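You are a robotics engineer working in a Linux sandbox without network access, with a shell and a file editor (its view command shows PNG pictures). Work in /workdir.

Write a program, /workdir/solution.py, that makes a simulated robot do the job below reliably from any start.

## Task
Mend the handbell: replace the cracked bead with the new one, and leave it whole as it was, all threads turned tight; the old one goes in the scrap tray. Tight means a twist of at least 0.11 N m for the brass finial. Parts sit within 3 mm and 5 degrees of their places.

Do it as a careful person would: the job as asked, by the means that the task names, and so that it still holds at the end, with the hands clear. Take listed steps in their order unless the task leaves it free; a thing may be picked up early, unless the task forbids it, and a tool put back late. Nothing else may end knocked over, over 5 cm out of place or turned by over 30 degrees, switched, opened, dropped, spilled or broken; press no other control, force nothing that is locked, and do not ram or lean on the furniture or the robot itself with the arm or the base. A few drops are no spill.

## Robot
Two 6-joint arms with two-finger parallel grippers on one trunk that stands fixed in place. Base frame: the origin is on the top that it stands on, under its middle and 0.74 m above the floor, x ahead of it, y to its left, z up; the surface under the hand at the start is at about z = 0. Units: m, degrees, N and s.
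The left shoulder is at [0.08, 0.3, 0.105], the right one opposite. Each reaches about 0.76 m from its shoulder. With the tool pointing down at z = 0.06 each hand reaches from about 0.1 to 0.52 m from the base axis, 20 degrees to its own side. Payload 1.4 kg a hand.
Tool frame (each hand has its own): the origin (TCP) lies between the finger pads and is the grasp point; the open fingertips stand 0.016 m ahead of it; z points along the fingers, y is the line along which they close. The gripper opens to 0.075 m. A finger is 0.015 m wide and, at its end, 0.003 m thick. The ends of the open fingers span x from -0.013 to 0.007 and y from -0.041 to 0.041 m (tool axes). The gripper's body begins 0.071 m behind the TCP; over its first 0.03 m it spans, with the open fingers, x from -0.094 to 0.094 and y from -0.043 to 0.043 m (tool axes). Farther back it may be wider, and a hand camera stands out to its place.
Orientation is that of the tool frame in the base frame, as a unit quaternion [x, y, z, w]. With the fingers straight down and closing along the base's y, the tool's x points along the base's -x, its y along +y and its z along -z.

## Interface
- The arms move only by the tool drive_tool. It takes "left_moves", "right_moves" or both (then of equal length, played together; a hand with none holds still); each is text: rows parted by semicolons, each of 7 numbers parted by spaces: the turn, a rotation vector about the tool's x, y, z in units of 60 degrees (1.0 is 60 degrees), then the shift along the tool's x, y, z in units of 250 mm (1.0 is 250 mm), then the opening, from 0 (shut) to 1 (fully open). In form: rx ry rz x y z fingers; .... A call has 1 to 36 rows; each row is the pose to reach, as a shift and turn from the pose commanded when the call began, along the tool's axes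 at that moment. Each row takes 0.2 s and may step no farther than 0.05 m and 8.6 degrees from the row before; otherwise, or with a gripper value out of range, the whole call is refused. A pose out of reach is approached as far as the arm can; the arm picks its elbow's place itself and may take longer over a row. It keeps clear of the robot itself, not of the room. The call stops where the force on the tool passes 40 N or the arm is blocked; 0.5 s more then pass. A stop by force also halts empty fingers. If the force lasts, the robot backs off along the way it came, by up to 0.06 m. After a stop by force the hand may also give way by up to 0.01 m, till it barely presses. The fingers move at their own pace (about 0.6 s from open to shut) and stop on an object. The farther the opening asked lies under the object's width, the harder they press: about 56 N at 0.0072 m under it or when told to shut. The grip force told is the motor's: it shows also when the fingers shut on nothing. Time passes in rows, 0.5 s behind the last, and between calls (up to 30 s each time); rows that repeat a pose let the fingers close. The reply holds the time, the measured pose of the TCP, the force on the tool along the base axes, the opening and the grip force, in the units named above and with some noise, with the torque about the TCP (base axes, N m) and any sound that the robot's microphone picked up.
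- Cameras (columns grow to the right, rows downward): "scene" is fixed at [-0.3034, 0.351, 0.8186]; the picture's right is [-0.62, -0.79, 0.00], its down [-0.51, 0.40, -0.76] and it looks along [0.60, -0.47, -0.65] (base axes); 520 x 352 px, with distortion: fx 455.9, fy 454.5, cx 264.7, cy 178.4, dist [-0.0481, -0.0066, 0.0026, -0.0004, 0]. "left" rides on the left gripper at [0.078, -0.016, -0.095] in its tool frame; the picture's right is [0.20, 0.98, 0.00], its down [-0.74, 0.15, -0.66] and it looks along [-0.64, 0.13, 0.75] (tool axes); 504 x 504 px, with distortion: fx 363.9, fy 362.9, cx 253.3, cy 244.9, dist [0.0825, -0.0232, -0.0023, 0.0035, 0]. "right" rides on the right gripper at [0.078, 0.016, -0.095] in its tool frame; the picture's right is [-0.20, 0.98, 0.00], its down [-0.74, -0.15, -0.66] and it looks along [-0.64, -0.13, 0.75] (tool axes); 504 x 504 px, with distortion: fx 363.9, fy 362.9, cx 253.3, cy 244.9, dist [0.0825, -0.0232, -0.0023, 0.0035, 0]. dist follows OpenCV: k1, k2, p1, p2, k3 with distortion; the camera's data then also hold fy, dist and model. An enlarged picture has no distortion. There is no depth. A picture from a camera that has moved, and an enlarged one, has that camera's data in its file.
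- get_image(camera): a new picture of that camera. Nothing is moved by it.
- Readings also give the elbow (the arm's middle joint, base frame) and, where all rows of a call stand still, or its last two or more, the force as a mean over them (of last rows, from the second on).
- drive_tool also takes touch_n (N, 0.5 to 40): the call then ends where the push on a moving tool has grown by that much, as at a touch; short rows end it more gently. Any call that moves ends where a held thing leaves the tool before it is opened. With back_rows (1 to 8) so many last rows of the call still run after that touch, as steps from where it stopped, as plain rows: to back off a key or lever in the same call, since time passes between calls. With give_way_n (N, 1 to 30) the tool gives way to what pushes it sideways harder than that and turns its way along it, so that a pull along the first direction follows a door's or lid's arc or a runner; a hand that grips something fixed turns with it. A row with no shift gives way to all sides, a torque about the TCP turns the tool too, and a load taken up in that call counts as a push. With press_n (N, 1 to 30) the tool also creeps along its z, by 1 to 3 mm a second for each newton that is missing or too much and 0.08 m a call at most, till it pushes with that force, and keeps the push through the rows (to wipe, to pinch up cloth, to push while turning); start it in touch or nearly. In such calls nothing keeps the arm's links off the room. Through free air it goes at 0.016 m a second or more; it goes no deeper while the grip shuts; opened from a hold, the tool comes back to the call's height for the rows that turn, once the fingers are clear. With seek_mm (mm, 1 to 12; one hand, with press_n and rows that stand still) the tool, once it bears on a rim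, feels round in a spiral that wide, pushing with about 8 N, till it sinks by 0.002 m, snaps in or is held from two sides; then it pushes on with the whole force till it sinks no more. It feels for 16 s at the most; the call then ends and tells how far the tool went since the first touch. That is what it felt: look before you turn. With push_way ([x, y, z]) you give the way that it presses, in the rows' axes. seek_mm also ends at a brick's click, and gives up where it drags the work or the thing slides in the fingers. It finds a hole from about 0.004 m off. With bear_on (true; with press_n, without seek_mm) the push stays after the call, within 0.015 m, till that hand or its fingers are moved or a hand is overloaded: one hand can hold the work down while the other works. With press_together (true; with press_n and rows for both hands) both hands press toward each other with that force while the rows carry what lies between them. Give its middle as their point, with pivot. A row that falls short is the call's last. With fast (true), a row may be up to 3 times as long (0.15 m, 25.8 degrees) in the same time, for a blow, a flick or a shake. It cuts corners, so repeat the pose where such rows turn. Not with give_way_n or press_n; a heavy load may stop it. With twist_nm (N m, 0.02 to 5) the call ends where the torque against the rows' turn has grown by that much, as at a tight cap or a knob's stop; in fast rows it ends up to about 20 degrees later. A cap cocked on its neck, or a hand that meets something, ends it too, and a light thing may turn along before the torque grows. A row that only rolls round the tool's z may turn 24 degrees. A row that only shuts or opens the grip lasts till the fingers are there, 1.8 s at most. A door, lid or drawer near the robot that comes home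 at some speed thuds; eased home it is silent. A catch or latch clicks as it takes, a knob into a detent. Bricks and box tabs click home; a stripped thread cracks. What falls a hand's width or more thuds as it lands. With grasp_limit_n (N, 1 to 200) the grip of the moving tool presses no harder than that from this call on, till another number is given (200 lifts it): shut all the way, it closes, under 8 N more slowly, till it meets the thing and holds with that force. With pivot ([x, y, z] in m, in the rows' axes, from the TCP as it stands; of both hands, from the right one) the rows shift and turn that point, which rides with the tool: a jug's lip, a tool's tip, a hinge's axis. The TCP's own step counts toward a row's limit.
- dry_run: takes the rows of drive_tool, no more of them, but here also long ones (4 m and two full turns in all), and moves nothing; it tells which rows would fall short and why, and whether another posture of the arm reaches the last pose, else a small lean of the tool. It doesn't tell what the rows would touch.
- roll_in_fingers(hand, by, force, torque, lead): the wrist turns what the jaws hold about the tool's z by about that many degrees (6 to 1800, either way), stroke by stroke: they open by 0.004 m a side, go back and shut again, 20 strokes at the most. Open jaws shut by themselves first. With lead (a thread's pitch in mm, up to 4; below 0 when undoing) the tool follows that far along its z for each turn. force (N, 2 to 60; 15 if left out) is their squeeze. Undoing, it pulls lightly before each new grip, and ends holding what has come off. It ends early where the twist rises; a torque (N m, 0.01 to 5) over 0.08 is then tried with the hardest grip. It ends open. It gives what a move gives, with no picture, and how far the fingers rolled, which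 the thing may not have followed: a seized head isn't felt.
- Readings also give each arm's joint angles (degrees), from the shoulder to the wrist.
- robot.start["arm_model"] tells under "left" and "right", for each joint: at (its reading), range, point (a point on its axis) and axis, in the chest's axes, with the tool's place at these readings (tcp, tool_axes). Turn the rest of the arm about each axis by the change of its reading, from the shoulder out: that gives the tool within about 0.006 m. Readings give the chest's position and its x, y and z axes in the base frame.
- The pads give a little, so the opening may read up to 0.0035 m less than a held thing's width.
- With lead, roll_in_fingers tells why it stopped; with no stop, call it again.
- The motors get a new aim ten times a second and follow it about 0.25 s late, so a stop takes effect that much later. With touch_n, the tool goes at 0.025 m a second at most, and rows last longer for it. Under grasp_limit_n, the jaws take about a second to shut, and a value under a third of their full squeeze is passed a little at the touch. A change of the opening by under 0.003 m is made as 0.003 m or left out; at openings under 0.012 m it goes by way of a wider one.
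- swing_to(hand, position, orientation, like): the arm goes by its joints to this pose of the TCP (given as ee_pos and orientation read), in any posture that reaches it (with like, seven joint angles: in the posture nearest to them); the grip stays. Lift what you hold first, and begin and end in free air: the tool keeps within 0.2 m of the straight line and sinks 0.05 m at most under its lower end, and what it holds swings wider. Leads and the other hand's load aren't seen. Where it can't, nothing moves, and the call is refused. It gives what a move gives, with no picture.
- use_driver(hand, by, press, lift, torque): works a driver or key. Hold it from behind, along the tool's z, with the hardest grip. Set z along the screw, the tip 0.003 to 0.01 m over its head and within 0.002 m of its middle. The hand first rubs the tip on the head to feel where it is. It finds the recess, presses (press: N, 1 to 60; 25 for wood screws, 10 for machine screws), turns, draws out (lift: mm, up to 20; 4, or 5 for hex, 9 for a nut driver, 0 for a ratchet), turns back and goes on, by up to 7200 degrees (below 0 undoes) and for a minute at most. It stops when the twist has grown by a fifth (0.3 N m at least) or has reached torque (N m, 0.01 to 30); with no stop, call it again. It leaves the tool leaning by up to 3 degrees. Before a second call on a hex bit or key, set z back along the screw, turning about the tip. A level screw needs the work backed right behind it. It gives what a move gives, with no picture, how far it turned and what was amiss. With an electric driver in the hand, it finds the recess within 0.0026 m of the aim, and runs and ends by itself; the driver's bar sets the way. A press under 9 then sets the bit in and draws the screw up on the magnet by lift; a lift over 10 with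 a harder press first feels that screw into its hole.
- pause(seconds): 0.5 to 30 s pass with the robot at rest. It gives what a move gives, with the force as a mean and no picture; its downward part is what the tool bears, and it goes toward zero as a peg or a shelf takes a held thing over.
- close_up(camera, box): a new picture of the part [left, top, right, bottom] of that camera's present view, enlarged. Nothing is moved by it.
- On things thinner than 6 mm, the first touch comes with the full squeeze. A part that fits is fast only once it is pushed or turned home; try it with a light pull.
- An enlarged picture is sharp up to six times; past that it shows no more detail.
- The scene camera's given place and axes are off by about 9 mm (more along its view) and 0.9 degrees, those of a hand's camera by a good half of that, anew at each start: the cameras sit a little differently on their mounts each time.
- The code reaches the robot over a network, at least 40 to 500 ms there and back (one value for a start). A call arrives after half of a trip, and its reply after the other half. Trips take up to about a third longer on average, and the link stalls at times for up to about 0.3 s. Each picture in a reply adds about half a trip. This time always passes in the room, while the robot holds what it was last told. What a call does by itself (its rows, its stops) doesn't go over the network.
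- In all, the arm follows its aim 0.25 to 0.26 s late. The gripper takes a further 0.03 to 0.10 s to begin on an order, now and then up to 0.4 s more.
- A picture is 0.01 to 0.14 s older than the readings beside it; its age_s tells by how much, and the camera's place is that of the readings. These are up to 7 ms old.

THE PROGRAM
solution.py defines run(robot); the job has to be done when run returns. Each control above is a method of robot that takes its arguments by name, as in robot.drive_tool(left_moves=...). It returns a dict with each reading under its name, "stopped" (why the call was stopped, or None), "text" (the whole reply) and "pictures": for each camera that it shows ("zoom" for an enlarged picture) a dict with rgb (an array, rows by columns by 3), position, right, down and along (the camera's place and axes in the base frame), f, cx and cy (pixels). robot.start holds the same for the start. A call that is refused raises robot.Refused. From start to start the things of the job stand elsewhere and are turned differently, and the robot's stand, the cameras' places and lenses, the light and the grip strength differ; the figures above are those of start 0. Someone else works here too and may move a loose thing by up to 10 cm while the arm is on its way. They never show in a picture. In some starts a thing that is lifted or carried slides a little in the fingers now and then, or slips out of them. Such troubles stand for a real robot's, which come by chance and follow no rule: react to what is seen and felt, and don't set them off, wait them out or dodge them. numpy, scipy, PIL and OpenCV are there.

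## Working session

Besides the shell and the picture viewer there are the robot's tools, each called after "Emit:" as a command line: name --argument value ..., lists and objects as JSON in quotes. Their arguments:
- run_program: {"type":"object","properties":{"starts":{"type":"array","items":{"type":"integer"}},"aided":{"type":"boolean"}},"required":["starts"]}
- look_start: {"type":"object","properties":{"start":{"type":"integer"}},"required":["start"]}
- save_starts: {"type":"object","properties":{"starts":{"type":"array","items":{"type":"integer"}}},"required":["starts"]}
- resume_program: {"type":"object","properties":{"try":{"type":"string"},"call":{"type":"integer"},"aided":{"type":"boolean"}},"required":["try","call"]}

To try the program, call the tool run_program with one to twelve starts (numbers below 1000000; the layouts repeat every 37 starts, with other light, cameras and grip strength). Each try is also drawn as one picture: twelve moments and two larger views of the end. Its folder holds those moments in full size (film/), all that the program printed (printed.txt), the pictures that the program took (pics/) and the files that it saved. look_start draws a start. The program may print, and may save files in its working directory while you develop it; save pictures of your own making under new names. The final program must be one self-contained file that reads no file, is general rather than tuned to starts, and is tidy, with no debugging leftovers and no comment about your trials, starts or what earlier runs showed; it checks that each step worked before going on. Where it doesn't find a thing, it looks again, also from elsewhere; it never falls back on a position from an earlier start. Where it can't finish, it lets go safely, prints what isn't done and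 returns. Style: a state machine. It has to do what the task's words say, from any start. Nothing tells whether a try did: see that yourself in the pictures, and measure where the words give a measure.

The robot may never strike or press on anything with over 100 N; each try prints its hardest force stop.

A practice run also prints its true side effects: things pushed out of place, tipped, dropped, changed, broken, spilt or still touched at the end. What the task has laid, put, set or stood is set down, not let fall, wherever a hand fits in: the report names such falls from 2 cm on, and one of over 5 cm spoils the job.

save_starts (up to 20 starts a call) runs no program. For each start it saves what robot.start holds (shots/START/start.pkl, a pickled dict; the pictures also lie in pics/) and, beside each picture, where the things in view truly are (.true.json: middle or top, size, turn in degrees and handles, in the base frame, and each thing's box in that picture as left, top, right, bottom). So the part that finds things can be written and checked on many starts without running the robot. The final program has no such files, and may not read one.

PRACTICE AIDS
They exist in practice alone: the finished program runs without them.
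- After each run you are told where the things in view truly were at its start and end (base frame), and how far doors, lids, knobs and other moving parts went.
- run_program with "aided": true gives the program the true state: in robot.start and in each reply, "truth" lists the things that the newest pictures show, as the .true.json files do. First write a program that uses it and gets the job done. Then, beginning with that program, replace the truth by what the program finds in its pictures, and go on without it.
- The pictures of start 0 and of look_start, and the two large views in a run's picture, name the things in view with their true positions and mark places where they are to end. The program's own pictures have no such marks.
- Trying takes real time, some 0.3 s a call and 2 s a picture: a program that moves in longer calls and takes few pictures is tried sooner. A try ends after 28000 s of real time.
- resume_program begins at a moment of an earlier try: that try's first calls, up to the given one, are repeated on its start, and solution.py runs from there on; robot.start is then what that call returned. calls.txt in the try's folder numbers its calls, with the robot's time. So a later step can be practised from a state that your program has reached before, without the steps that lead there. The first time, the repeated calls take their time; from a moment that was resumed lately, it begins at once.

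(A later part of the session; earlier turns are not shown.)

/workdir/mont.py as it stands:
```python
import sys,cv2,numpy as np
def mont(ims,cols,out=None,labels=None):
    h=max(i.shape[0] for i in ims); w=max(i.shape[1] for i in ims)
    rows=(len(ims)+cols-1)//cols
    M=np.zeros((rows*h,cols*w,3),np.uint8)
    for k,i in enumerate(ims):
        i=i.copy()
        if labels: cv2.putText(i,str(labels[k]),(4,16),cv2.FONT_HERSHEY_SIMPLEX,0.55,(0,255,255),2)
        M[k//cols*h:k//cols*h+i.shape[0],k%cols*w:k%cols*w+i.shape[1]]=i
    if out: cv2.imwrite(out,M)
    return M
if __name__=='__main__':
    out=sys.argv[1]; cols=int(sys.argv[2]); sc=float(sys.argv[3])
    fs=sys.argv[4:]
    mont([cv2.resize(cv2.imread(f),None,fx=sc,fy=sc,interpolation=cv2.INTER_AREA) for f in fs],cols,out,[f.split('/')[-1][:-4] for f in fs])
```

Emit:
run_program --starts '[11]' --aided true

```text
start 11: the program crashed; ended at 1 s after 2 calls; force stops 0; side effects: none; picture: runs/004_start11/film.png
truly, at the start (base frame, m): brass bell middle [0.309, -0.102, 0.077], turned -76.0 degrees; new bead middle [0.312, -0.213, 0.012], turned -53.0 degrees; silver fluted bead middle [0.309, -0.102, 0.091], turned -76.0 degrees; green barrel bead middle [0.309, -0.102, 0.108], turned -76.0 degrees; orange faceted bead middle [0.309, -0.102, 0.128], turned -76.0 degrees; silver fluted bead middle [0.309, -0.102, 0.141], turned -76.0 degrees; brass finial middle [0.309, -0.102, 0.158], turned -76.0 degrees; cracked bead middle [0.309, -0.102, 0.074], turned -76.0 degrees; scrap top [0.231, 0.042, 0.004], turned 74.0 degrees; teal stone middle [0.32, 0.395, 0.009], turned -90.0 degrees; pink bead stock jar middle [0.58, -0.46, 0.054], turned -81.0 degrees; leaflet middle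 [0.516, -0.027, 0.133], turned -87.0 degrees; scrap tray middle [0.231, 0.042, 0.012], turned 74.0 degrees; leaflet middle [0.544, 0.64, 0.133], turned -90.0 degrees
truly, at the end (base frame, m): brass bell middle [0.309, -0.102, 0.077], turned -76.0 degrees; new bead middle [0.312, -0.213, 0.012], turned -53.0 degrees; silver fluted bead middle [0.309, -0.102, 0.091], turned -76.0 degrees; green barrel bead middle [0.309, -0.102, 0.108], turned -76.0 degrees; orange faceted bead middle [0.309, -0.102, 0.128], turned -76.0 degrees; silver fluted bead middle [0.309, -0.102, 0.141], turned -76.0 degrees; brass finial middle [0.309, -0.102, 0.158], turned -76.0 degrees; cracked bead middle [0.309, -0.102, 0.074], turned -76.0 degrees; scrap top [0.231, 0.042, 0.004], turned 74.0 degrees; teal stone middle [0.32, 0.395, 0.009], turned -90.0 degrees; pink bead stock jar middle [0.58, -0.46, 0.054], turned -81.0 degrees; leaflet middle [0.516, -0.027, 0.133], turned -87.0 degrees; scrap tray middle [0.231, 0.042, 0.012], turned 74.0 degrees; leaflet middle [0.544, 0.64, 0.133], turned -90.0 degrees
centre': [0.309, -0.102, 0.158], 'size': [0.024, 0.024, 0.024], 'yaw': -76.0, 'tilt': 0, 'foot_top_z': [0.146, 0.17]}, {'name': 'cracked bead', 'centre': [0.309, -0.102, 0.074], 'size': [0.027, 0.027, 0.024], 'yaw': -76.0, 'tilt': 0, 'foot_top_z': [0.062, 0.086]}, {'name': 'scrap', 'top': [0.231, 0.042, 0.004], 'size': [0.104, 0.074], 'yaw': 74.0}, {'name': 'teal stone', 'centre': [0.32, 0.395, 0.009], 'size': [0.03, 0.03, 0.018], 'yaw': -90.0, 'tilt': 0, 'foot_top_z': [0.0, 0.018]}, {'name': 'pink bead stock jar', 'centre': [0.58, -0.46, 0.054], 'size': [0.07, 0.07, 0.108], 'yaw': -81.0, 'tilt': 0, 'foot_top_z': [0.0, 0.108]}, {'name': 'leaflet', 'centre': [0.516, -0.027, 0.133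], 'size': [0.42, 0.193, 0.265], 'yaw': -87.0, 'tilt': 0, 'foot_top_z': [0.0, 0.265]}, {'name': 'scrap tray', 'centre': [0.231, 0.042, 0.012], 'size': [0.11, 0.08, 0.024], 'yaw': 74.0, 'tilt': 0, 'foot_top_z': [0.0, 0.024]}, {'name': 'leaflet', 'centre': [0.544, 0.64, 0.133], 'size': [0.42, 0.193, 0.265], 'yaw': -90.0, 'tilt': 0, 'foot_top_z': [0.0, 0.265]}]
['Refused', '__class__', '__copy__', '__deepcopy__', '__delattr__', '__dict__', '__dir__', '__doc__', '__eq__', '__firstlineno__', '__format__', '__ge__', '__getattr__', '__getattribute__', '__getstate__', '__gt__', '__hash__', '__init__', '__init_subclass__', '__le__', '__lt__', '__module__', '__ne__', '__new__', '__reduce__', '__reduce_ex__', '__repr__', '__setattr__', '__sizeof__', '__static_attributes__', '__str__', '__subclasshook__', '__weakref__', '_answer', '_n', 'start']
3.51 times; it has an f, cx and cy of its own {'position': array([-0.2664,  0.4731,  0.6728]), 'right': array([-0.6403, -0.7682,  0.    ]), 'down': array([-0.4137,  0.3448, -0.8426]), 'along': array([ 0.6473, -0.5395, -0.5385]), 'f': 1601.3, 'cx': 142.4, 'cy': 72.0, 'age_s': 0.042, 'rgb': (353, 520, 3)}
5.02 times; it has an f, cx and cy of its own {'position': array([-0.2664,  0.4731,  0.6728]), 'right': array([-0.6403, -0.7682,  0.    ]), 'down': array([-0.4137,  0.3448, -0.8426]), 'along': array([ 0.6473, -0.5395, -0.5385]), 'f': 2290.3, 'cx': 92.5, 'cy': 77.6, 'age_s': 0.044, 'rgb': (353, 520, 3)}
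Traceback (most recent call last):
  File "solution.py", line 16, in run
    b=T['leaflet']['box']
      ~~~~~~~~~~~~^^^^^^^
KeyError: 'box'
```

```bash
cd /workdir; ls -R runs/004_start11; cat runs/004_start11/calls.txt; cat > solution.py <<'E'
import numpy as np
def run(robot):
    s=robot.start
    r=robot.close_up(camera='scene',box=[190,20,300,100])
    r=robot.close_up(camera='scene',box=[110,60,220,140])
    r=robot.close_up(camera='scene',box=[30,110,140,190])
    r=robot.close_up(camera='scene',box=[90,130,200,210])
    r=robot.close_up(camera='scene',box=[140,90,250,170])
    r=robot.get_image(camera='right')
    print(r['text'],r.keys())
    r=robot.drive_tool(right_moves='0 0 0 0 0 -0.1 1;0 0 0 0 0 -0.2 1')
    print(r['text'],r.keys(),r['pictures'].keys())
    r=robot.dry_run(right_moves='0 0 0 0 0 -0.1 1;0 0 0 -2 0 -0.2 1')
    print(r['text'],r.keys())
E
```

```text
runs/004_start11:
calls.txt
film
film.png
pics
printed.txt
solution.py

runs/004_start11/film:
00_0s.png
01_0s.png
02_0s.png
03_0s.png
04_0s.png
05_0s.png
06_1s.png
07_1s.png
08_1s.png
09_1s.png
10_1s.png
11_1s.png

runs/004_start11/pics:
000_left.json
000_left.png
000_right.json
000_right.png
000_scene.json
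000_scene.png
001_zoom.json
001_zoom.png
002_zoom.json
002_zoom.png
1 0.1 s close_up
2 0.4 s close_up
```

Emit:
run_program --starts '[3]'

```text
start 3: the program ran to its end; ended at 2 s after 8 calls; force stops 0; side effects: none; picture: runs/005_start3/film.png
truly, at the start (base frame, m): brass bell middle [0.337, -0.097, 0.077], turned -151.0 degrees; new bead middle [0.308, -0.19, 0.012], turned -121.0 degrees; silver fluted bead middle [0.337, -0.097, 0.091], turned -151.0 degrees; green barrel bead middle [0.337, -0.097, 0.108], turned -151.0 degrees; orange faceted bead middle [0.337, -0.097, 0.128], turned -151.0 degrees; brass finial middle [0.337, -0.097, 0.158], turned -151.0 degrees; cracked bead middle [0.337, -0.097, 0.074], turned -151.0 degrees; scrap top [0.285, 0.037, 0.004], turned 43.0 degrees; teal stone middle [0.37, 0.395, 0.009], turned -90.0 degrees; blue stone middle [0.37, 0.455, 0.008], turned -90.0 degrees; pink bead stock jar middle [0.63, -0.46, 0.054], turned -81.0 degrees; scrap tray middle [0.285, 0.037, 0.012], turned 43.0 degrees; leaflet middle [0.598, 0.046, 0.133], turned -91.0 degrees; leaflet middle [0.594, 0.64, 0.133], turned -90.0 degrees
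truly, at the end (base frame, m): brass bell middle [0.337, -0.097, 0.077], turned -151.0 degrees; new bead middle [0.308, -0.19, 0.012], turned -121.0 degrees; silver fluted bead middle [0.337, -0.097, 0.091], turned -151.0 degrees; green barrel bead middle [0.337, -0.097, 0.108], turned -151.0 degrees; orange faceted bead middle [0.337, -0.097, 0.128], turned -151.0 degrees; brass finial middle [0.337, -0.097, 0.158], turned -151.0 degrees; cracked bead middle [0.337, -0.097, 0.074], turned -151.0 degrees; scrap top [0.285, 0.037, 0.004], turned 43.0 degrees; teal stone middle [0.37, 0.395, 0.009], turned -90.0 degrees; blue stone middle [0.37, 0.455, 0.008], turned -90.0 degrees; pink bead stock jar middle [0.63, -0.46, 0.054], turned -81.0 degrees; scrap tray middle [0.285, 0.037, 0.012], turned 43.0 degrees; leaflet middle [0.598, 0.046, 0.133], turned -91.0 degrees; leaflet middle [0.594, 0.64, 0.133], turned -90.0 degrees
taken dict_keys(['stopped', 'text', 'taken', 'pictures'])
time_s: 2.2
left_ee_pos: [0.3997, 0.2961, 0.1299]
left_orientation: [-0.004, 1.0, -0.005, 0.003]
left_ft_force: [0.2, 0.1, 0.4]
left_wrist_torque: [-0.03, 0.0, -0.01]
left_grip_width: 0.075
left_grasp_force: 0.1
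left_joint angles: [0.3, 24.8, 0.0, 73.0, 81.7, 89.4, 0.7]
left_elbow: [0.1911, 0.2991, 0.345]
right_ee_pos: [0.4003, -0.2972, 0.1557]
right_orientation: [0.005, 1.0, 0.004, 0.01]
right_ft_force: [-8.4, 0.9, -4.3]
right_wrist_torque: [-0.01, -0.09, 0.0]
right_grip_width: 0.075
right_grasp_force: 0.2
right_joint angles: [0.2, 25.4, 0.0, 66.1, 87.4, 89.6, 0.7]
right_elbow: [0.1927, -0.3, 0.3428]
right hand out of reach, approached as far as the arm can: row 2 (row 2: joint 4 at its end (1 is at the shoulder); short by 0.025 m and 0.0 degrees)
right joints allow a turn about the tool's z of: [120.0, -120.0]
chest position: [0.0001, -0.0001, 0.1051]
chest axes: [[1.0, 0.0, 0.0], [0.0, 1.0, 0.0], [0.0, 0.0, 1.0]] dict_keys(['stopped', 'text', 'time_s', 'left_ee_pos', 'left_orientation', 'left_ft_force', 'left_wrist_torque', 'left_grip_width', 'left_grasp_force', 'left_joint angles', 'left_elbow', 'right_ee_pos', 'right_orientation', 'right_ft_force', 'right_wrist_torque', 'right_grip_width', 'right_grasp_force', 'right_joint angles', 'right_elbow', 'right hand out of reach, approached as far as the arm can', "right joints allow a turn about the tool's z of", 'chest position', 'chest axes', 'pictures']) dict_keys([])
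right hand would fall short: row 1, 2 (row 1: joint 4 at its end (1 is at the shoulder); short by 0.024 m and 0.0 degrees; no clear posture reaches the last pose from here) dict_keys(['stopped', 'text', 'right hand would fall short', 'pictures'])
```

```bash
cd /workdir; python mont.py v/a.png 3 1 runs/004_start11/pics/00[12]_zoom.png runs/005_start3/pics/*zoom.png; ls runs/005_start3/pics
```

```text
000_left.json
000_left.png
000_right.json
000_right.png
000_scene.json
000_scene.png
001_zoom.json
001_zoom.png
002_zoom.json
002_zoom.png
003_zoom.json
003_zoom.png
004_zoom.json
004_zoom.png
005_zoom.json
005_zoom.png
006_right.json
006_right.png
```

View /workdir/v/a.png

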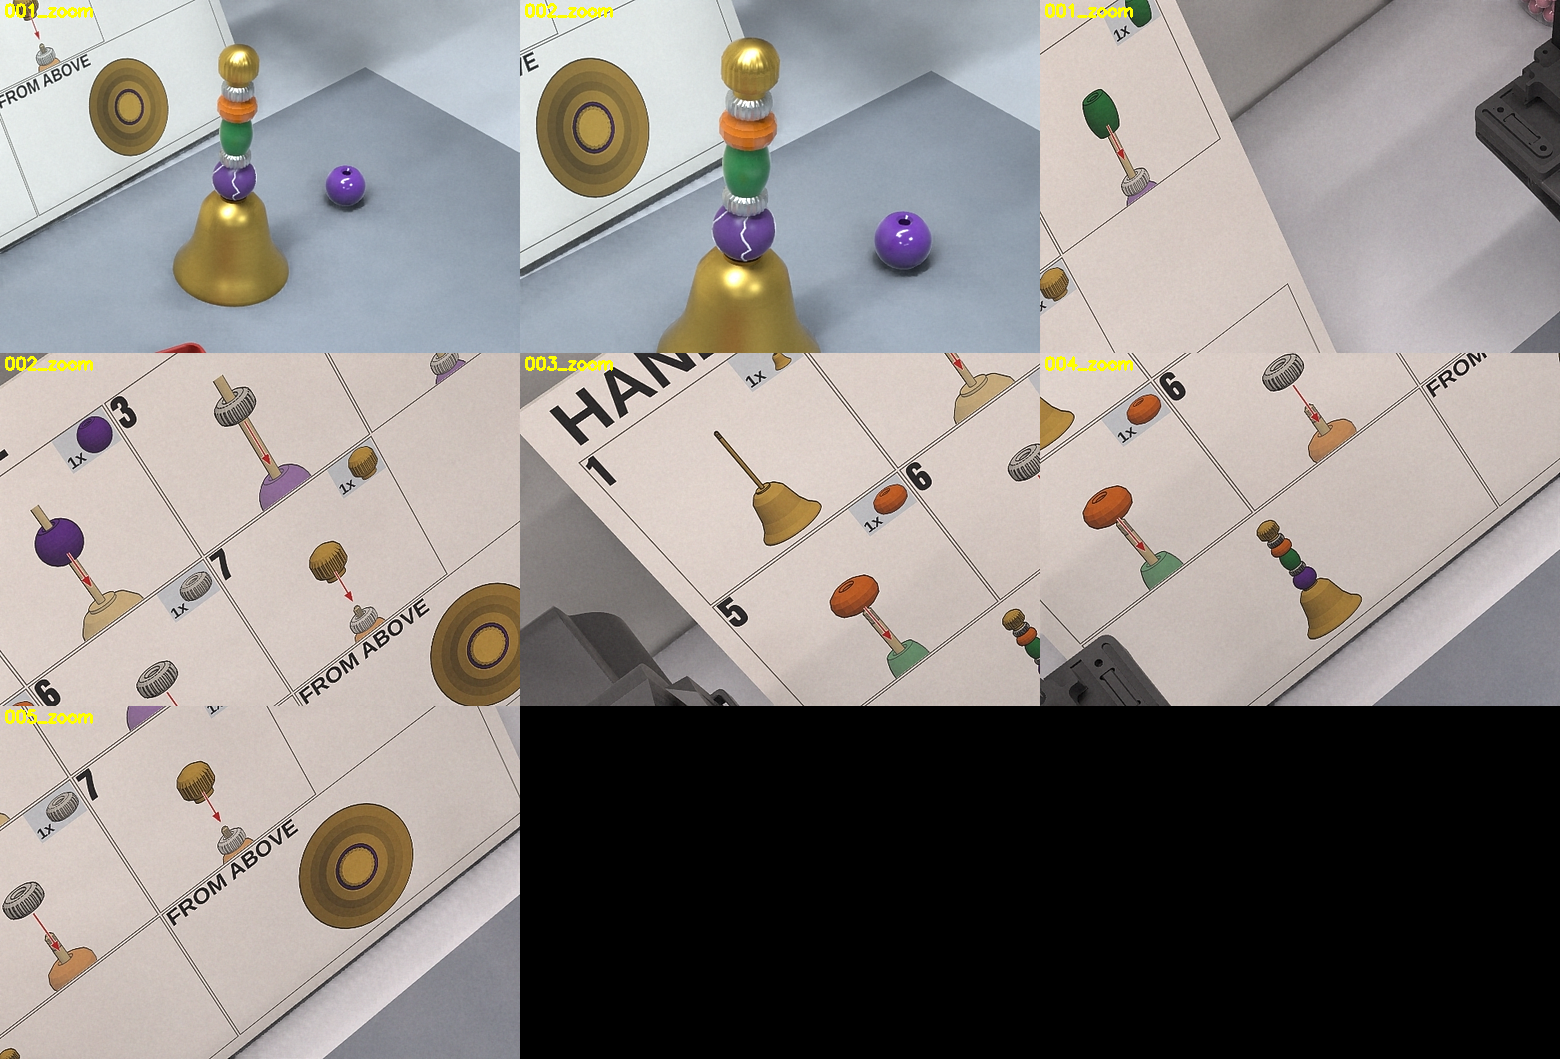

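View /workdir/runs/005_start3/film.png

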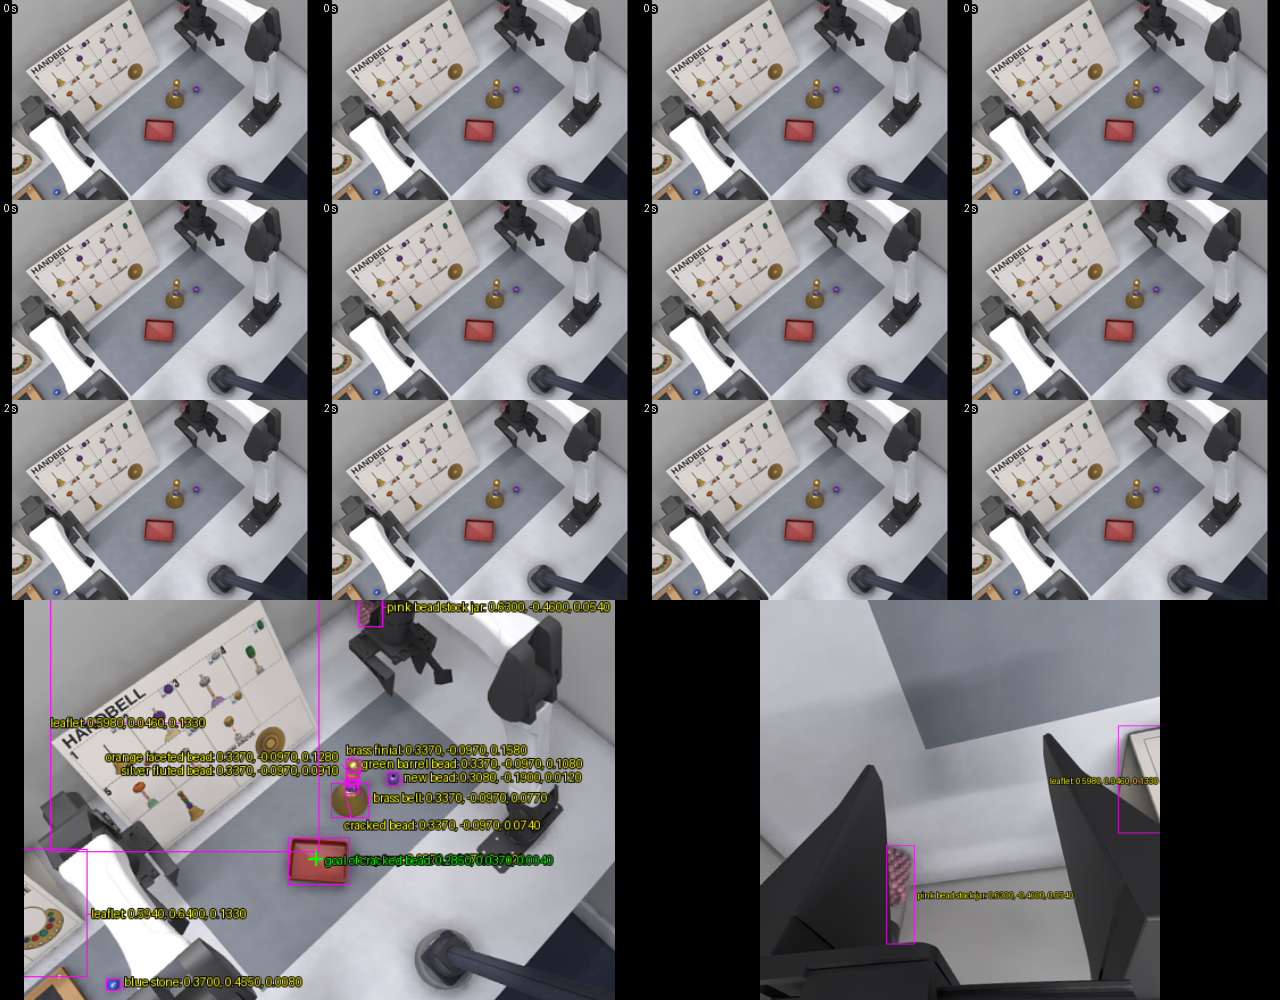

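```bash
cd /workdir; cat > kin.py <<'E'
import numpy as np
from scipy.spatial.transform import Rotation as Rot
def rotv(v): return Rot.from_rotvec(v).as_matrix()
def logr(R): return Rot.from_matrix(R).as_rotvec()
USED=[0,1,3,4,5,6]
class Kin:
    def __init__(s,start,hand):
        m=start['arm_model'][hand]
        c=np.array(start['chest position'])
        s.at=np.radians(np.array(m['at'])[USED]); s.lim=np.radians(np.array(m['range'])[USED])
        s.pt=np.array(m['point'])[USED]+c
        ax=np.array(m['axis'])[USED]; s.ax=ax/np.linalg.norm(ax,axis=1)[:,None]
        s.tcp=np.array(m['tcp'])+c; s.R0=Rot.from_matrix(np.array(m['tool_axes']).T).as_matrix()
    def fk(s,q):
        R=np.eye(3); t=np.zeros(3); P=[];A=[]
        for i in range(6):
            P.append(R@s.pt[i]+t); A.append(R@s.ax[i])
            r=rotv(s.ax[i]*(q[i]-s.at[i])); t=t+R@(s.pt[i]-r@s.pt[i]); R=R@r
        p=R@s.tcp+t; P=np.array(P);A=np.array(A)
        J=np.vstack([np.cross(A,p-P).T,A.T])
        return p,R@s.R0,J,P
    def ik(s,p,R,q=None):
        q=s.at.copy() if q is None else q.copy()
        for _ in range(60):
            pp,RR,J,_=s.fk(q); e=np.r_[p-pp,logr(R@RR.T)]
            if np.abs(e).max()<1e-6: break
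            d=np.linalg.solve(J.T@J+1e-5*np.eye(6),J.T@e); q+=d*min(1,0.3/np.abs(d).max())
        return q,np.abs(e).max()
def tool(az,pitch,roll=0):
    D=np.diag([-1.,1,-1])
    return rotv([0,0,np.radians(az)])@rotv([0,-np.radians(pitch),0])@D@rotv([0,0,np.radians(roll)])
E
python - <<'E'
from kin import *
import pickle
st=pickle.load(open('shots/0/start.pkl','rb'))
k=Kin(st,'right')
print(k.pt,k.ax,k.tcp,k.R0)
for pitch in [0,2,4,6,10,20,30,45,60]:
    out=[]
    for r in np.arange(0.13,0.75,0.04):
        zs=[]
        q=None
        for z in np.arange(0,0.34,0.004):
            qq,e=k.ik(np.array([0.06+r,-0.3,z]),tool(0,pitch),q)
            if e<1e-4:
                q=qq
                if (qq>k.lim[:,0]).all() and (qq<k.lim[:,1]).all(): zs.append(z)
        out.append('%.2f:%s'%(r,'%d-%d'%(1000*min(zs),1000*max(zs)) if zs else '-'))
    print(pitch,' '.join(out))
E
```

```text
[[ 0.0601 -0.3002  0.0641]
 [ 0.0801 -0.3001  0.105 ]
 [ 0.1911 -0.2996  0.3445]
 [ 0.442  -0.2986  0.3711]
 [ 0.4819 -0.2985  0.2973]
 [ 0.4426 -0.2984  0.2618]] [[ 0.          0.          1.        ]
 [-0.00409997  0.9999916   0.        ]
 [-0.00409997  0.9999916   0.        ]
 [-0.00409997  0.9999916   0.        ]
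 [-0.99997647 -0.0040999  -0.00549987]
 [ 0.00549979  0.00669975 -0.99996243]] [ 0.3993 -0.2971  0.1306] [[-0.99994554  0.00888212  0.00547967]
 [ 0.00891863  0.99993794  0.00667579]
 [-0.00542004  0.0067243  -0.9999627 ]]
0 0.13:0-160 0.17:0-172 0.21:0-176 0.25:0-176 0.29:0-168 0.33:0-156 0.37:0-132 0.41:0-100 0.45:0-48 0.49:- 0.53:- 0.57:- 0.61:- 0.65:- 0.69:- 0.73:-
2 0.13:0-164 0.17:0-180 0.21:0-184 0.25:0-184 0.29:0-180 0.33:0-164 0.37:0-144 0.41:0-116 0.45:0-68 0.49:- 0.53:- 0.57:- 0.61:- 0.65:- 0.69:- 0.73:-
4 0.13:0-172 0.17:0-184 0.21:0-192 0.25:0-192 0.29:0-188 0.33:0-176 0.37:0-156 0.41:0-128 0.45:0-84 0.49:0-0 0.53:- 0.57:- 0.61:- 0.65:- 0.69:- 0.73:-
6 0.13:0-176 0.17:0-192 0.21:0-200 0.25:0-200 0.29:0-196 0.33:0-184 0.37:0-168 0.41:0-140 0.45:0-100 0.49:0-28 0.53:- 0.57:- 0.61:- 0.65:- 0.69:- 0.73:-
10 0.13:0-184 0.17:0-204 0.21:0-212 0.25:0-216 0.29:0-212 0.33:0-204 0.37:0-188 0.41:0-164 0.45:0-128 0.49:0-68 0.53:- 0.57:- 0.61:- 0.65:- 0.69:- 0.73:-
20 0.13:0-216 0.17:0-236 0.21:0-252 0.25:0-256 0.29:0-260 0.33:0-252 0.37:0-240 0.41:0-224 0.45:0-192 0.49:0-148 0.53:0-80 0.57:- 0.61:- 0.65:- 0.69:- 0.73:-
30 0.13:0-252 0.17:0-276 0.21:0-292 0.25:0-300 0.29:0-304 0.33:0-300 0.37:0-292 0.41:0-276 0.45:0-252 0.49:0-212 0.53:0-164 0.57:0-92 0.61:- 0.65:- 0.69:- 0.73:-
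45 0.13:8-316 0.17:0-336 0.21:0-336 0.25:0-336 0.29:0-336 0.33:0-336 0.37:0-336 0.41:0-336 0.45:0-328 0.49:0-300 0.53:0-260 0.57:0-216 0.61:0-152 0.65:0-60 0.69:- 0.73:-
60 0.13:128-336 0.17:68-336 0.21:32-336 0.25:20-336 0.29:0-336 0.33:0-336 0.37:0-336 0.41:0-336 0.45:0-336 0.49:0-336 0.53:0-336 0.57:0-312 0.61:0-268 0.65:0-208 0.69:0-124 0.73:-
```

```bash
cd /workdir; cat > base.py <<'E'
import pickle
class Arm:
    def __init__(s,rig,hand):
        s.rig=rig; s.hand=hand; s.kin=Kin(rig.robot.start,hand); s.grip=1.0
        s.read(rig.robot.start); s.cp=s.p.copy(); s.cR=s.R.copy()
    def read(s,r):
        h=s.hand
        if h+'_ee_pos' not in r: return
        s.p=np.array(r[h+'_ee_pos']); s.R=Rot.from_quat(r[h+'_orientation']).as_matrix()
        s.q=np.radians(np.array(r[h+'_joint angles'])[USED]); s.f=np.array(r[h+'_ft_force']); s.t=np.array(r[h+'_wrist_torque'])
        s.w=r[h+'_grip_width']; s.gf=r[h+'_grasp_force']
    def rows(s,poses):
        return ';'.join(' '.join('%.5f'%v for v in [*(logr(s.cR.T@R)/np.radians(60)),*(s.cR.T@(p-s.cp)/0.25),g]) for p,R,g in poses)
    def path(s,poses,**kw):
        r=s.rig.call('drive_tool',**{s.hand+'_moves':s.rows(poses)},**kw)
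        s.cp,s.cR,s.grip=poses[-1]
        return r
    def go(s,p,R=None,grip=None,step=0.03,turn=7,hold=0,**kw):
        p=np.array(p,float); R=s.cR if R is None else R; g=s.grip if grip is None else grip
        v=logr(R@s.cR.T); n=int(max(1,np.ceil(np.linalg.norm(p-s.cp)/step),np.ceil(np.degrees(np.linalg.norm(v))/turn)))
        poses=[(s.cp+(p-s.cp)*k/n,rotv(v*k/n)@s.cR,g) for k in range(1,n+1)]+[(p,R,g)]*hold
        for i in range(0,len(poses),36): r=s.path(poses[i:i+36],**kw)
        return r
    def settle(s,p,R=None,n=2):
        for _ in range(n):
            s.go(s.cp+(p-s.p),None if R is None else R@s.R.T@s.cR)
class Rig:
    def __init__(s,robot):
        s.robot=robot; s.L=Arm(s,'left'); s.R=Arm(s,'right'); s.log=[]; s.n=0; s.truth=robot.start.get('truth')
    def call(s,name,**kw):
        r=getattr(s.robot,name)(**kw); s.n+=1
        s.L.read(r); s.R.read(r)
        if r.get('truth'): s.truth=r['truth']
        ex={k:v for k,v in r.items() if not k.startswith(('left_','right_','chest','time_s','text','pictures','truth','taken')) and v is not None and 'joints allow' not in k}
        if ex and name not in('close_up',): print('  [%d %s]'%(s.n,name),ex)
        return r
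    def T(s,name):
        return [t for t in s.truth if t['name']==name]
def proj(p,X):
    d=np.array(X)-p['position']; z=d@p['along']
    return np.array([p['cx']+p['f']*(d@p['right'])/z,p['cy']+p['f']*(d@p['down'])/z])
np.set_printoptions(precision=4,suppress=True,linewidth=200)
E
cat > e1.py <<'E'
def run(robot):
    g=Rig(robot); A=g.R
    def rep(tag):
        qc,_=A.kin.ik(A.cp,A.cR,A.q); qm,_=A.kin.ik(A.p,A.R,A.q)
        print(tag,'p',A.p,'err mm',(A.p-A.cp)*1000,'dq',np.degrees(qm-qc).round(2),'qdiff',np.degrees(qm-A.q).round(1),'f',A.f)
    A.go([0.33,-0.3,0.13],tool(0,0)); rep('a')
    A.go([0.33,-0.27,0.2],tool(10,25)); rep('b')
    g.call('pause',seconds=2); rep('pause')
    for ax in range(3):
        for d in [1,1,1,1,2,2,-1,-1,-1,-1,-1,-1,-2,-2,-2]:
            p=A.cp.copy(); p[ax]+=d/1000; A.go(p); rep('ax%d %+d'%(ax,d))
    sc=robot.start['pictures']['scene']
    u=proj(sc,A.p+[0,0,0.05])
    g.call('close_up',camera='scene',box=[int(u[0]-75),int(u[1]-55),int(u[0]+75),int(u[1]+55)])
    A.go(A.cp,tool(10,25,-90),grip=0.3,turn=8)
    g.call('close_up',camera='scene',box=[int(u[0]-75),int(u[1]-55),int(u[0]+75),int(u[1]+55)])
    g.call('get_image',camera='right')
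    A.go(A.cp,tool(10,25,0),grip=0.0,turn=8)
    g.call('get_image',camera='right')
    A.go(A.cp,grip=1,hold=3)
    A.go([0.27,-0.2,0.24],tool(25,15))
    g.call('get_image',camera='right')
    B=g.L
    B.go([0.33,0.25,0.15],tool(-10,20)); B.go([0.24,0.05,0.2],tool(-55,45)); 
    g.call('get_image',camera='left')
    g.call('get_image',camera='scene')
E
cat kin.py base.py e1.py > solution.py
```

```text
(no output)
```

Emit:
run_program --starts '[11]' --aided true

```text
start 11: the program ran to its end; ended at 63 s after 61 calls; force stops 0; side effects: none; picture: runs/006_start11/film.png
truly, at the start (base frame, m): brass bell middle [0.309, -0.102, 0.077], turned -76.0 degrees; new bead middle [0.312, -0.213, 0.012], turned -53.0 degrees; silver fluted bead middle [0.309, -0.102, 0.091], turned -76.0 degrees; green barrel bead middle [0.309, -0.102, 0.108], turned -76.0 degrees; orange faceted bead middle [0.309, -0.102, 0.128], turned -76.0 degrees; silver fluted bead middle [0.309, -0.102, 0.141], turned -76.0 degrees; brass finial middle [0.309, -0.102, 0.158], turned -76.0 degrees; cracked bead middle [0.309, -0.102, 0.074], turned -76.0 degrees; scrap top [0.231, 0.042, 0.004], turned 74.0 degrees; teal stone middle [0.32, 0.395, 0.009], turned -90.0 degrees; pink bead stock jar middle [0.58, -0.46, 0.054], turned -81.0 degrees; leaflet middle [0.516, -0.027, 0.133], turned -87.0 degrees; scrap tray middle [0.231, 0.042, 0.012], turned 74.0 degrees; leaflet middle [0.544, 0.64, 0.133], turned -90.0 degrees
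truly, at the end (base frame, m): brass bell middle [0.309, -0.102, 0.077], turned -76.0 degrees; new bead middle [0.312, -0.213, 0.012], turned -53.0 degrees; silver fluted bead middle [0.309, -0.102, 0.091], turned -76.0 degrees; green barrel bead middle [0.309, -0.102, 0.108], turned -76.0 degrees; orange faceted bead middle [0.309, -0.102, 0.128], turned -76.0 degrees; silver fluted bead middle [0.309, -0.102, 0.141], turned -76.0 degrees; brass finial middle [0.309, -0.102, 0.158], turned -76.0 degrees; cracked bead middle [0.309, -0.102, 0.074], turned -76.0 degrees; scrap top [0.231, 0.042, 0.004], turned 74.0 degrees; scrap tray middle [0.231, 0.042, 0.012], turned 74.0 degrees; leaflet middle [0.516, -0.027, 0.133], turned -87.0 degrees; teal stone middle [0.32, 0.395, 0.009], turned -90.0 degrees; pink bead stock jar middle [0.58, -0.46, 0.054], turned -81.0 degrees
.  1.9 1.2]
ax1 -2 p [ 0.3257 -0.2741  0.1997] err mm [-0.3 -0.1 -0.3] dq [ 0.28 -0.12  0.18 -0.11  0.7   0.85] qdiff [-0.  -0.1 -0.1  0.1  0.1  0. ] f [1.5 1.3 0.7]
ax2 +1 p [ 0.3258 -0.274   0.1998] err mm [-0.2  0.  -1.2] dq [ 0.31 -0.16  0.42 -0.32  0.71  0.87] qdiff [ 0.  -0.  -0.   0.1  0.1  0.1] f [-0.8  0.8 -3.2]
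ax2 +1 p [ 0.3264 -0.274   0.2007] err mm [ 0.4  0.  -1.3] dq [ 0.29 -0.25  0.57 -0.6   0.71  0.86] qdiff [ 0.1 -0.1  0.1  0.   0.1  0.1] f [-2.6  1.2 -4.4]
ax2 +1 p [ 0.3275 -0.274   0.2022] err mm [ 1.5  0.  -0.8] dq [ 0.19 -0.12  0.39 -0.68  0.55  0.78] qdiff [ 0.   0.  -0.   0.  -0.   0.1] f [-4.1  1.  -4.8]
ax2 +1 p [ 0.3271 -0.2747  0.2034] err mm [ 1.1 -0.7 -0.6] dq [ 0.03 -0.2   0.4  -0.61  0.48  0.63] qdiff [-0.1 -0.1  0.   0.  -0.   0. ] f [-3.1  0.9 -3.9]
ax2 +2 p [ 0.3268 -0.2749  0.2055] err mm [ 0.8 -0.9 -0.5] dq [-0.01 -0.26  0.43 -0.58  0.47  0.6 ] qdiff [-0.1 -0.  -0.1  0.  -0.  -0. ] f [-3.7  0.4 -3.8]
ax2 +2 p [ 0.3265 -0.2746  0.2087] err mm [ 0.5 -0.6  0.7] dq [ 0.07 -0.34  0.23 -0.41  0.48  0.56] qdiff [-0.   0.1 -0.   0.  -0.  -0.1] f [-3.8  1.3 -4.2]
ax2 -1 p [ 0.3263 -0.2748  0.2082] err mm [ 0.3 -0.8  1.2] dq [ 0.02 -0.24  0.   -0.17  0.46  0.52] qdiff [-0.1 -0.1  0.  -0.  -0.  -0.1] f [-2.6  0.9 -0.7]
ax2 -1 p [ 0.3266 -0.2743  0.2077] err mm [ 0.6 -0.3  1.7] dq [ 0.14  0.09 -0.44  0.18  0.51  0.63] qdiff [-0.   0.  -0.1  0.1  0.   0. ] f [-1.8 -0.7 -0.8]
ax2 -1 p [ 0.3253 -0.2746  0.2057] err mm [-0.7 -0.6  0.7] dq [ 0.09  0.06 -0.26  0.37  0.48  0.58] qdiff [ 0.   0.  -0.   0.1 -0.  -0. ] f [2.  0.2 3. ]
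ax2 -1 p [ 0.3246 -0.2744  0.2044] err mm [-1.4 -0.4  0.4] dq [ 0.15  0.23 -0.41  0.71  0.51  0.64] qdiff [-0.   0.2 -0.2  0.2  0.   0. ] f [2.5 0.4 1.9]
ax2 -1 p [ 0.3247 -0.2743  0.2041] err mm [-1.3 -0.3  1.1] dq [ 0.17  0.3  -0.63  0.86  0.52  0.66] qdiff [-0.   0.2 -0.1  0.1  0.   0. ] f [2.2 1.2 2.7]
ax2 -1 p [ 0.3243 -0.2749  0.2025] err mm [-1.7 -0.9  0.5] dq [ 0.04  0.17 -0.39  0.75  0.46  0.54] qdiff [-0.  -0.   0.  -0.  -0.  -0.1] f [3.3 0.8 4. ]
ax2 -2 p [ 0.3244 -0.275   0.1998] err mm [-1.6 -1.  -0.2] dq [ 0.01  0.24 -0.31  0.71  0.45  0.51] qdiff [-0.1  0.  -0.  -0.  -0.1 -0.1] f [3.9 2.3 4.4]
ax2 -2 p [ 0.3239 -0.2744  0.1981] err mm [-2.1 -0.4  0.1] dq [ 0.17  0.17 -0.32  0.8   0.49  0.54] qdiff [-0.   0.   0.   0.  -0.  -0.1] f [3.4 1.2 4.3]
ax2 -2 p [ 0.324  -0.2741  0.1963] err mm [-2.  -0.1  0.3] dq [ 0.24  0.21 -0.39  0.83  0.52  0.61] qdiff [-0.   0.  -0.1  0.   0.  -0. ] f [3.6 0.7 3.1]
```

```bash
cd /workdir; d=$(ls -d runs/* | tail -1); cat $d/printed.txt; ls $d/pics; python mont.py v/a.png 3 1 $(ls $d/pics/*.png | grep -v /000)
```

```text
a p [ 0.3288 -0.2992  0.1294] err mm [-1.2  0.8 -0.6] dq [-0.12  0.36 -0.16  0.49 -0.35  0.45] qdiff [-0.  -0.  -0.   0.  -0.   0.1] f [4.7 0.5 1.4]
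b p [ 0.3274 -0.271   0.2006] err mm [-2.6 -1.   0.6] dq [ 0.1   0.42 -0.73  1.31  0.65  0.91] qdiff [-0.  -0.  -0.1  0.   0.  -0. ] f [ 3.2 -0.1  4.2]
pause p [ 0.3288 -0.271   0.2007] err mm [-1.2 -1.   0.7] dq [ 0.08  0.28 -0.53  0.79  0.58  0.56] qdiff [-0.  -0.1  0.   0.  -0.1 -0.2] f [3.1 0.  3.1]
ax0 +1 p [ 0.3288 -0.271   0.2007] err mm [-2.2 -1.   0.7] dq [ 0.11  0.08 -0.37  0.83  0.59  0.58] qdiff [-0.  -0.1  0.   0.  -0.1 -0.2] f [ 2.8 -0.7  3.5]
ax0 +1 p [ 0.3292 -0.27    0.2008] err mm [-2.8  0.   0.8] dq [ 0.36 -0.13 -0.2   0.75  0.7   0.81] qdiff [-0.  -0.  -0.1  0.1  0.   0. ] f [ 2.5 -0.3  2.9]
ax0 +1 p [ 0.3299 -0.2705  0.2   ] err mm [-3.1 -0.5  0. ] dq [ 0.24 -0.25  0.09  0.59  0.68  0.82] qdiff [-0.  -0.1  0.1 -0.1  0.   0. ] f [-2.7  0.3 -1.8]
ax0 +1 p [ 0.3317 -0.2708  0.2001] err mm [-2.3 -0.8  0.1] dq [ 0.15  0.02 -0.18  0.7   0.64  0.73] qdiff [-0.1  0.  -0.1  0.1 -0.   0. ] f [-4.2  0.2 -3.4]
ax0 +2 p [ 0.3328 -0.2701  0.2002] err mm [-3.2 -0.1  0.2] dq [ 0.42 -0.14 -0.07  0.76  0.81  0.73] qdiff [ 0.1 -0.  -0.   0.   0.1 -0. ] f [-3.1 -0.6 -3.3]
ax0 +2 p [ 0.3352 -0.2705  0.1994] err mm [-2.8 -0.5 -0.6] dq [ 0.31 -0.12  0.1   0.56  0.79  0.74] qdiff [ 0.   0.   0.  -0.   0.1  0. ] f [-5.2 -1.1 -3.5]
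ax0 -1 p [ 0.3355 -0.271   0.1995] err mm [-1.5 -1.  -0.5] dq [ 0.16  0.15 -0.14  0.53  0.75  0.72] qdiff [-0. -0. -0. -0.  0.  0.] f [-2.8  0.5 -1.5]
ax0 -1 p [ 0.3355 -0.2709  0.1994] err mm [-0.5 -0.9 -0.6] dq [ 0.17  0.35 -0.28  0.47  0.73  0.61] qdiff [ 0.   0.1 -0.   0.1  0.  -0.1] f [ 2.2 -0.4  3. ]
ax0 -1 p [ 0.3346 -0.2709  0.1989] err mm [-0.4 -0.9 -1.1] dq [ 0.17  0.34 -0.16  0.36  0.73  0.61] qdiff [ 0.  -0.1 -0.   0.1  0.  -0. ] f [3.5 0.3 3.4]
ax0 -1 p [ 0.3338 -0.2713  0.1995] err mm [-0.2 -1.3 -0.5] dq [ 0.07  0.2  -0.13  0.25  0.7   0.52] qdiff [-0. -0. -0.  0.  0.  0.] f [3.3 0.6 2.4]
ax0 -1 p [ 0.3333 -0.2712  0.1993] err mm [ 0.3 -1.2 -0.7] dq [ 0.08  0.3  -0.16  0.18  0.7   0.53] qdiff [-0. -0.  0. -0.  0.  0.] f [3.6 0.7 1.7]
ax0 -1 p [ 0.3324 -0.2706  0.1991] err mm [ 0.4 -0.6 -0.9] dq [ 0.14  0.32 -0.12  0.12  0.61  0.61] qdiff [ 0.1 -0.1  0.  -0.   0.1  0.1] f [3.4 1.5 3. ]
ax0 -2 p [ 0.3315 -0.2708  0.1997] err mm [ 1.5 -0.8 -0.3] dq [ 0.07  0.58 -0.47  0.21  0.58  0.54] qdiff [ 0.   0.  -0.1  0.1  0.   0.1] f [3.9 1.1 3.6]
ax0 -2 p [ 0.3295 -0.2711  0.1993] err mm [ 1.5 -1.1 -0.7] dq [-0.    0.55 -0.35  0.12  0.55  0.48] qdiff [ 0.   0.1 -0.2  0.1  0.   0.1] f [5.  1.2 3.3]
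ax0 -2 p [ 0.3281 -0.2712  0.1998] err mm [ 2.1 -1.2 -0.2] dq [-0.04  0.47 -0.34 -0.06  0.54  0.44] qdiff [ 0.   0.  -0.   0.1  0.   0.1] f [3.3 0.9 1.9]
ax1 +1 p [ 0.3265 -0.2699  0.2001] err mm [ 0.5 -0.9  0.1] dq [ 0.    0.06 -0.07 -0.03  0.38  0.17] qdiff [ 0.   0.  -0.1  0.1 -0.   0. ] f [ 3.5 -0.7  3.4]
ax1 +1 p [ 0.3259 -0.2687  0.1989] err mm [-0.1 -0.7 -1.1] dq [ 0.06  0.08  0.15 -0.03  0.37  0.11] qdiff [ 0.   0.1 -0.1  0.1  0.1  0.1] f [4.6 0.3 3. ]
ax1 +1 p [ 0.3259 -0.2682  0.199 ] err mm [-0.1 -1.2 -1. ] dq [-0.05  0.07  0.13  0.    0.3  -0.1 ] qdiff [ 0.   0.1 -0.1  0.1  0.1  0.1] f [ 0.9 -0.8 -0.6]
ax1 +1 p [ 0.3259 -0.2671  0.1993] err mm [-0.1 -1.1 -0.7] dq [-0.1   0.1   0.04  0.07  0.11 -0.35] qdiff [-0.1  0.  -0.1  0.1  0.   0.1] f [-2.2 -1.3 -4.6]
ax1 +2 p [ 0.3258 -0.2643  0.1995] err mm [-0.2 -0.3 -0.5] dq [-0.07 -0.02  0.12 -0.03 -0.12 -0.39] qdiff [-0.1 -0.1  0.   0.  -0.1 -0. ] f [-1.7 -0.7 -3.3]
ax1 +2 p [ 0.3254 -0.2618  0.1995] err mm [-0.6  0.2 -0.5] dq [-0.02 -0.1   0.18 -0.02 -0.24 -0.43] qdiff [-0.  -0.1  0.   0.  -0.  -0.1] f [-1.2 -1.1 -1.5]
ax1 -1 p [ 0.3263 -0.2624  0.2   ] err mm [0.3 0.6 0. ] dq [ 0.04  0.13 -0.11  0.04 -0.16 -0.15] qdiff [-0.   0.  -0.   0.1 -0.  -0.1] f [-4.8 -0.2 -5.3]
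ax1 -1 p [ 0.326  -0.2629  0.1995] err mm [ 0.   1.1 -0.5] dq [ 0.17  0.07  0.05 -0.05 -0.06  0.19] qdiff [-0.  -0.1 -0.  -0.  -0.   0.1] f [2.5 1.5 2.1]
ax1 -1 p [ 0.326  -0.2638  0.1996] err mm [ 0.   1.2 -0.4] dq [ 0.27  0.08  0.02 -0.02  0.12  0.37] qdiff [ 0.  -0.1 -0.1  0.   0.   0. ] f [2.1 0.5 2.9]
ax1 -1 p [ 0.3253 -0.265   0.1996] err mm [-0.7  1.  -0.4] dq [ 0.24 -0.08  0.14  0.01  0.14  0.46] qdiff [-0.   0.  -0.   0.1 -0.1 -0. ] f [2.8 0.9 3.6]
ax1 -1 p [ 0.3255 -0.2664  0.1996] err mm [-0.5  0.6 -0.4] dq [ 0.13 -0.05  0.12 -0.01  0.16  0.69] qdiff [ 0.   0.  -0.1  0.1 -0.  -0. ] f [3.8 2.  2.9]
ax1 -1 p [ 0.3252 -0.2676  0.1997] err mm [-0.8  0.4 -0.3] dq [ 0.25 -0.21  0.25 -0.08  0.47  0.87] qdiff [ 0.1 -0.   0.   0.   0.2  0.2] f [4.8 0.7 3.1]
ax1 -2 p [ 0.3252 -0.27    0.1997] err mm [-0.8  0.  -0.3] dq [ 0.16 -0.22  0.25 -0.08  0.4   0.67] qdiff [ 0.  -0.1  0.1  0.  -0.1 -0.1] f [2.3 0.9 1.7]
ax1 -2 p [ 0.3256 -0.2731  0.1996] err mm [-0.4 -1.1 -0.4] dq [ 0.05 -0.17  0.23 -0.11  0.6   0.63] qdiff [ 0.  -0.1 -0.   0.   0.   0.1] f [1.  1.9 1.2]
ax1 -2 p [ 0.3257 -0.2741  0.1997] err mm [-0.3 -0.1 -0.3] dq [ 0.28 -0.12  0.18 -0.11  0.7   0.85] qdiff [-0.  -0.1 -0.1  0.1  0.1  0. ] f [1.5 1.3 0.7]
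ax2 +1 p [ 0.3258 -0.274   0.1998] err mm [-0.2  0.  -1.2] dq [ 0.31 -0.16  0.42 -0.32  0.71  0.87] qdiff [ 0.  -0.  -0.   0.1  0.1  0.1] f [-0.8  0.8 -3.2]
ax2 +1 p [ 0.3264 -0.274   0.2007] err mm [ 0.4  0.  -1.3] dq [ 0.29 -0.25  0.57 -0.6   0.71  0.86] qdiff [ 0.1 -0.1  0.1  0.   0.1  0.1] f [-2.6  1.2 -4.4]
ax2 +1 p [ 0.3275 -0.274   0.2022] err mm [ 1.5  0.  -0.8] dq [ 0.19 -0.12  0.39 -0.68  0.55  0.78] qdiff [ 0.   0.  -0.   0.  -0.   0.1] f [-4.1  1.  -4.8]
ax2 +1 p [ 0.3271 -0.2747  0.2034] err mm [ 1.1 -0.7 -0.6] dq [ 0.03 -0.2   0.4  -0.61  0.48  0.63] qdiff [-0.1 -0.1  0.   0.  -0.   0. ] f [-3.1  0.9 -3.9]
ax2 +2 p [ 0.3268 -0.2749  0.2055] err mm [ 0.8 -0.9 -0.5] dq [-0.01 -0.26  0.43 -0.58  0.47  0.6 ] qdiff [-0.1 -0.  -0.1  0.  -0.  -0. ] f [-3.7  0.4 -3.8]
ax2 +2 p [ 0.3265 -0.2746  0.2087] err mm [ 0.5 -0.6  0.7] dq [ 0.07 -0.34  0.23 -0.41  0.48  0.56] qdiff [-0.   0.1 -0.   0.  -0.  -0.1] f [-3.8  1.3 -4.2]
ax2 -1 p [ 0.3263 -0.2748  0.2082] err mm [ 0.3 -0.8  1.2] dq [ 0.02 -0.24  0.   -0.17  0.46  0.52] qdiff [-0.1 -0.1  0.  -0.  -0.  -0.1] f [-2.6  0.9 -0.7]
ax2 -1 p [ 0.3266 -0.2743  0.2077] err mm [ 0.6 -0.3  1.7] dq [ 0.14  0.09 -0.44  0.18  0.51  0.63] qdiff [-0.   0.  -0.1  0.1  0.   0. ] f [-1.8 -0.7 -0.8]
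ax2 -1 p [ 0.3253 -0.2746  0.2057] err mm [-0.7 -0.6  0.7] dq [ 0.09  0.06 -0.26  0.37  0.48  0.58] qdiff [ 0.   0.  -0.   0.1 -0.  -0. ] f [2.  0.2 3. ]
ax2 -1 p [ 0.3246 -0.2744  0.2044] err mm [-1.4 -0.4  0.4] dq [ 0.15  0.23 -0.41  0.71  0.51  0.64] qdiff [-0.   0.2 -0.2  0.2  0.   0. ] f [2.5 0.4 1.9]
ax2 -1 p [ 0.3247 -0.2743  0.2041] err mm [-1.3 -0.3  1.1] dq [ 0.17  0.3  -0.63  0.86  0.52  0.66] qdiff [-0.   0.2 -0.1  0.1  0.   0. ] f [2.2 1.2 2.7]
ax2 -1 p [ 0.3243 -0.2749  0.2025] err mm [-1.7 -0.9  0.5] dq [ 0.04  0.17 -0.39  0.75  0.46  0.54] qdiff [-0.  -0.   0.  -0.  -0.  -0.1] f [3.3 0.8 4. ]
ax2 -2 p [ 0.3244 -0.275   0.1998] err mm [-1.6 -1.  -0.2] dq [ 0.01  0.24 -0.31  0.71  0.45  0.51] qdiff [-0.1  0.  -0.  -0.  -0.1 -0.1] f [3.9 2.3 4.4]
ax2 -2 p [ 0.3239 -0.2744  0.1981] err mm [-2.1 -0.4  0.1] dq [ 0.17  0.17 -0.32  0.8   0.49  0.54] qdiff [-0.   0.   0.   0.  -0.  -0.1] f [3.4 1.2 4.3]
ax2 -2 p [ 0.324  -0.2741  0.1963] err mm [-2.  -0.1  0.3] dq [ 0.24  0.21 -0.39  0.83  0.52  0.61] qdiff [-0.   0.  -0.1  0.   0.  -0. ] f [3.6 0.7 3.1]
000_left.json
000_left.png
000_right.json
000_right.png
000_scene.json
000_scene.png
057_zoom.json
057_zoom.png
060_zoom.json
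060_zoom.png
061_right.json
061_right.png
063_right.json
063_right.png
067_right.json
067_right.png
071_left.json
071_left.png
072_scene.json
072_scene.png
```

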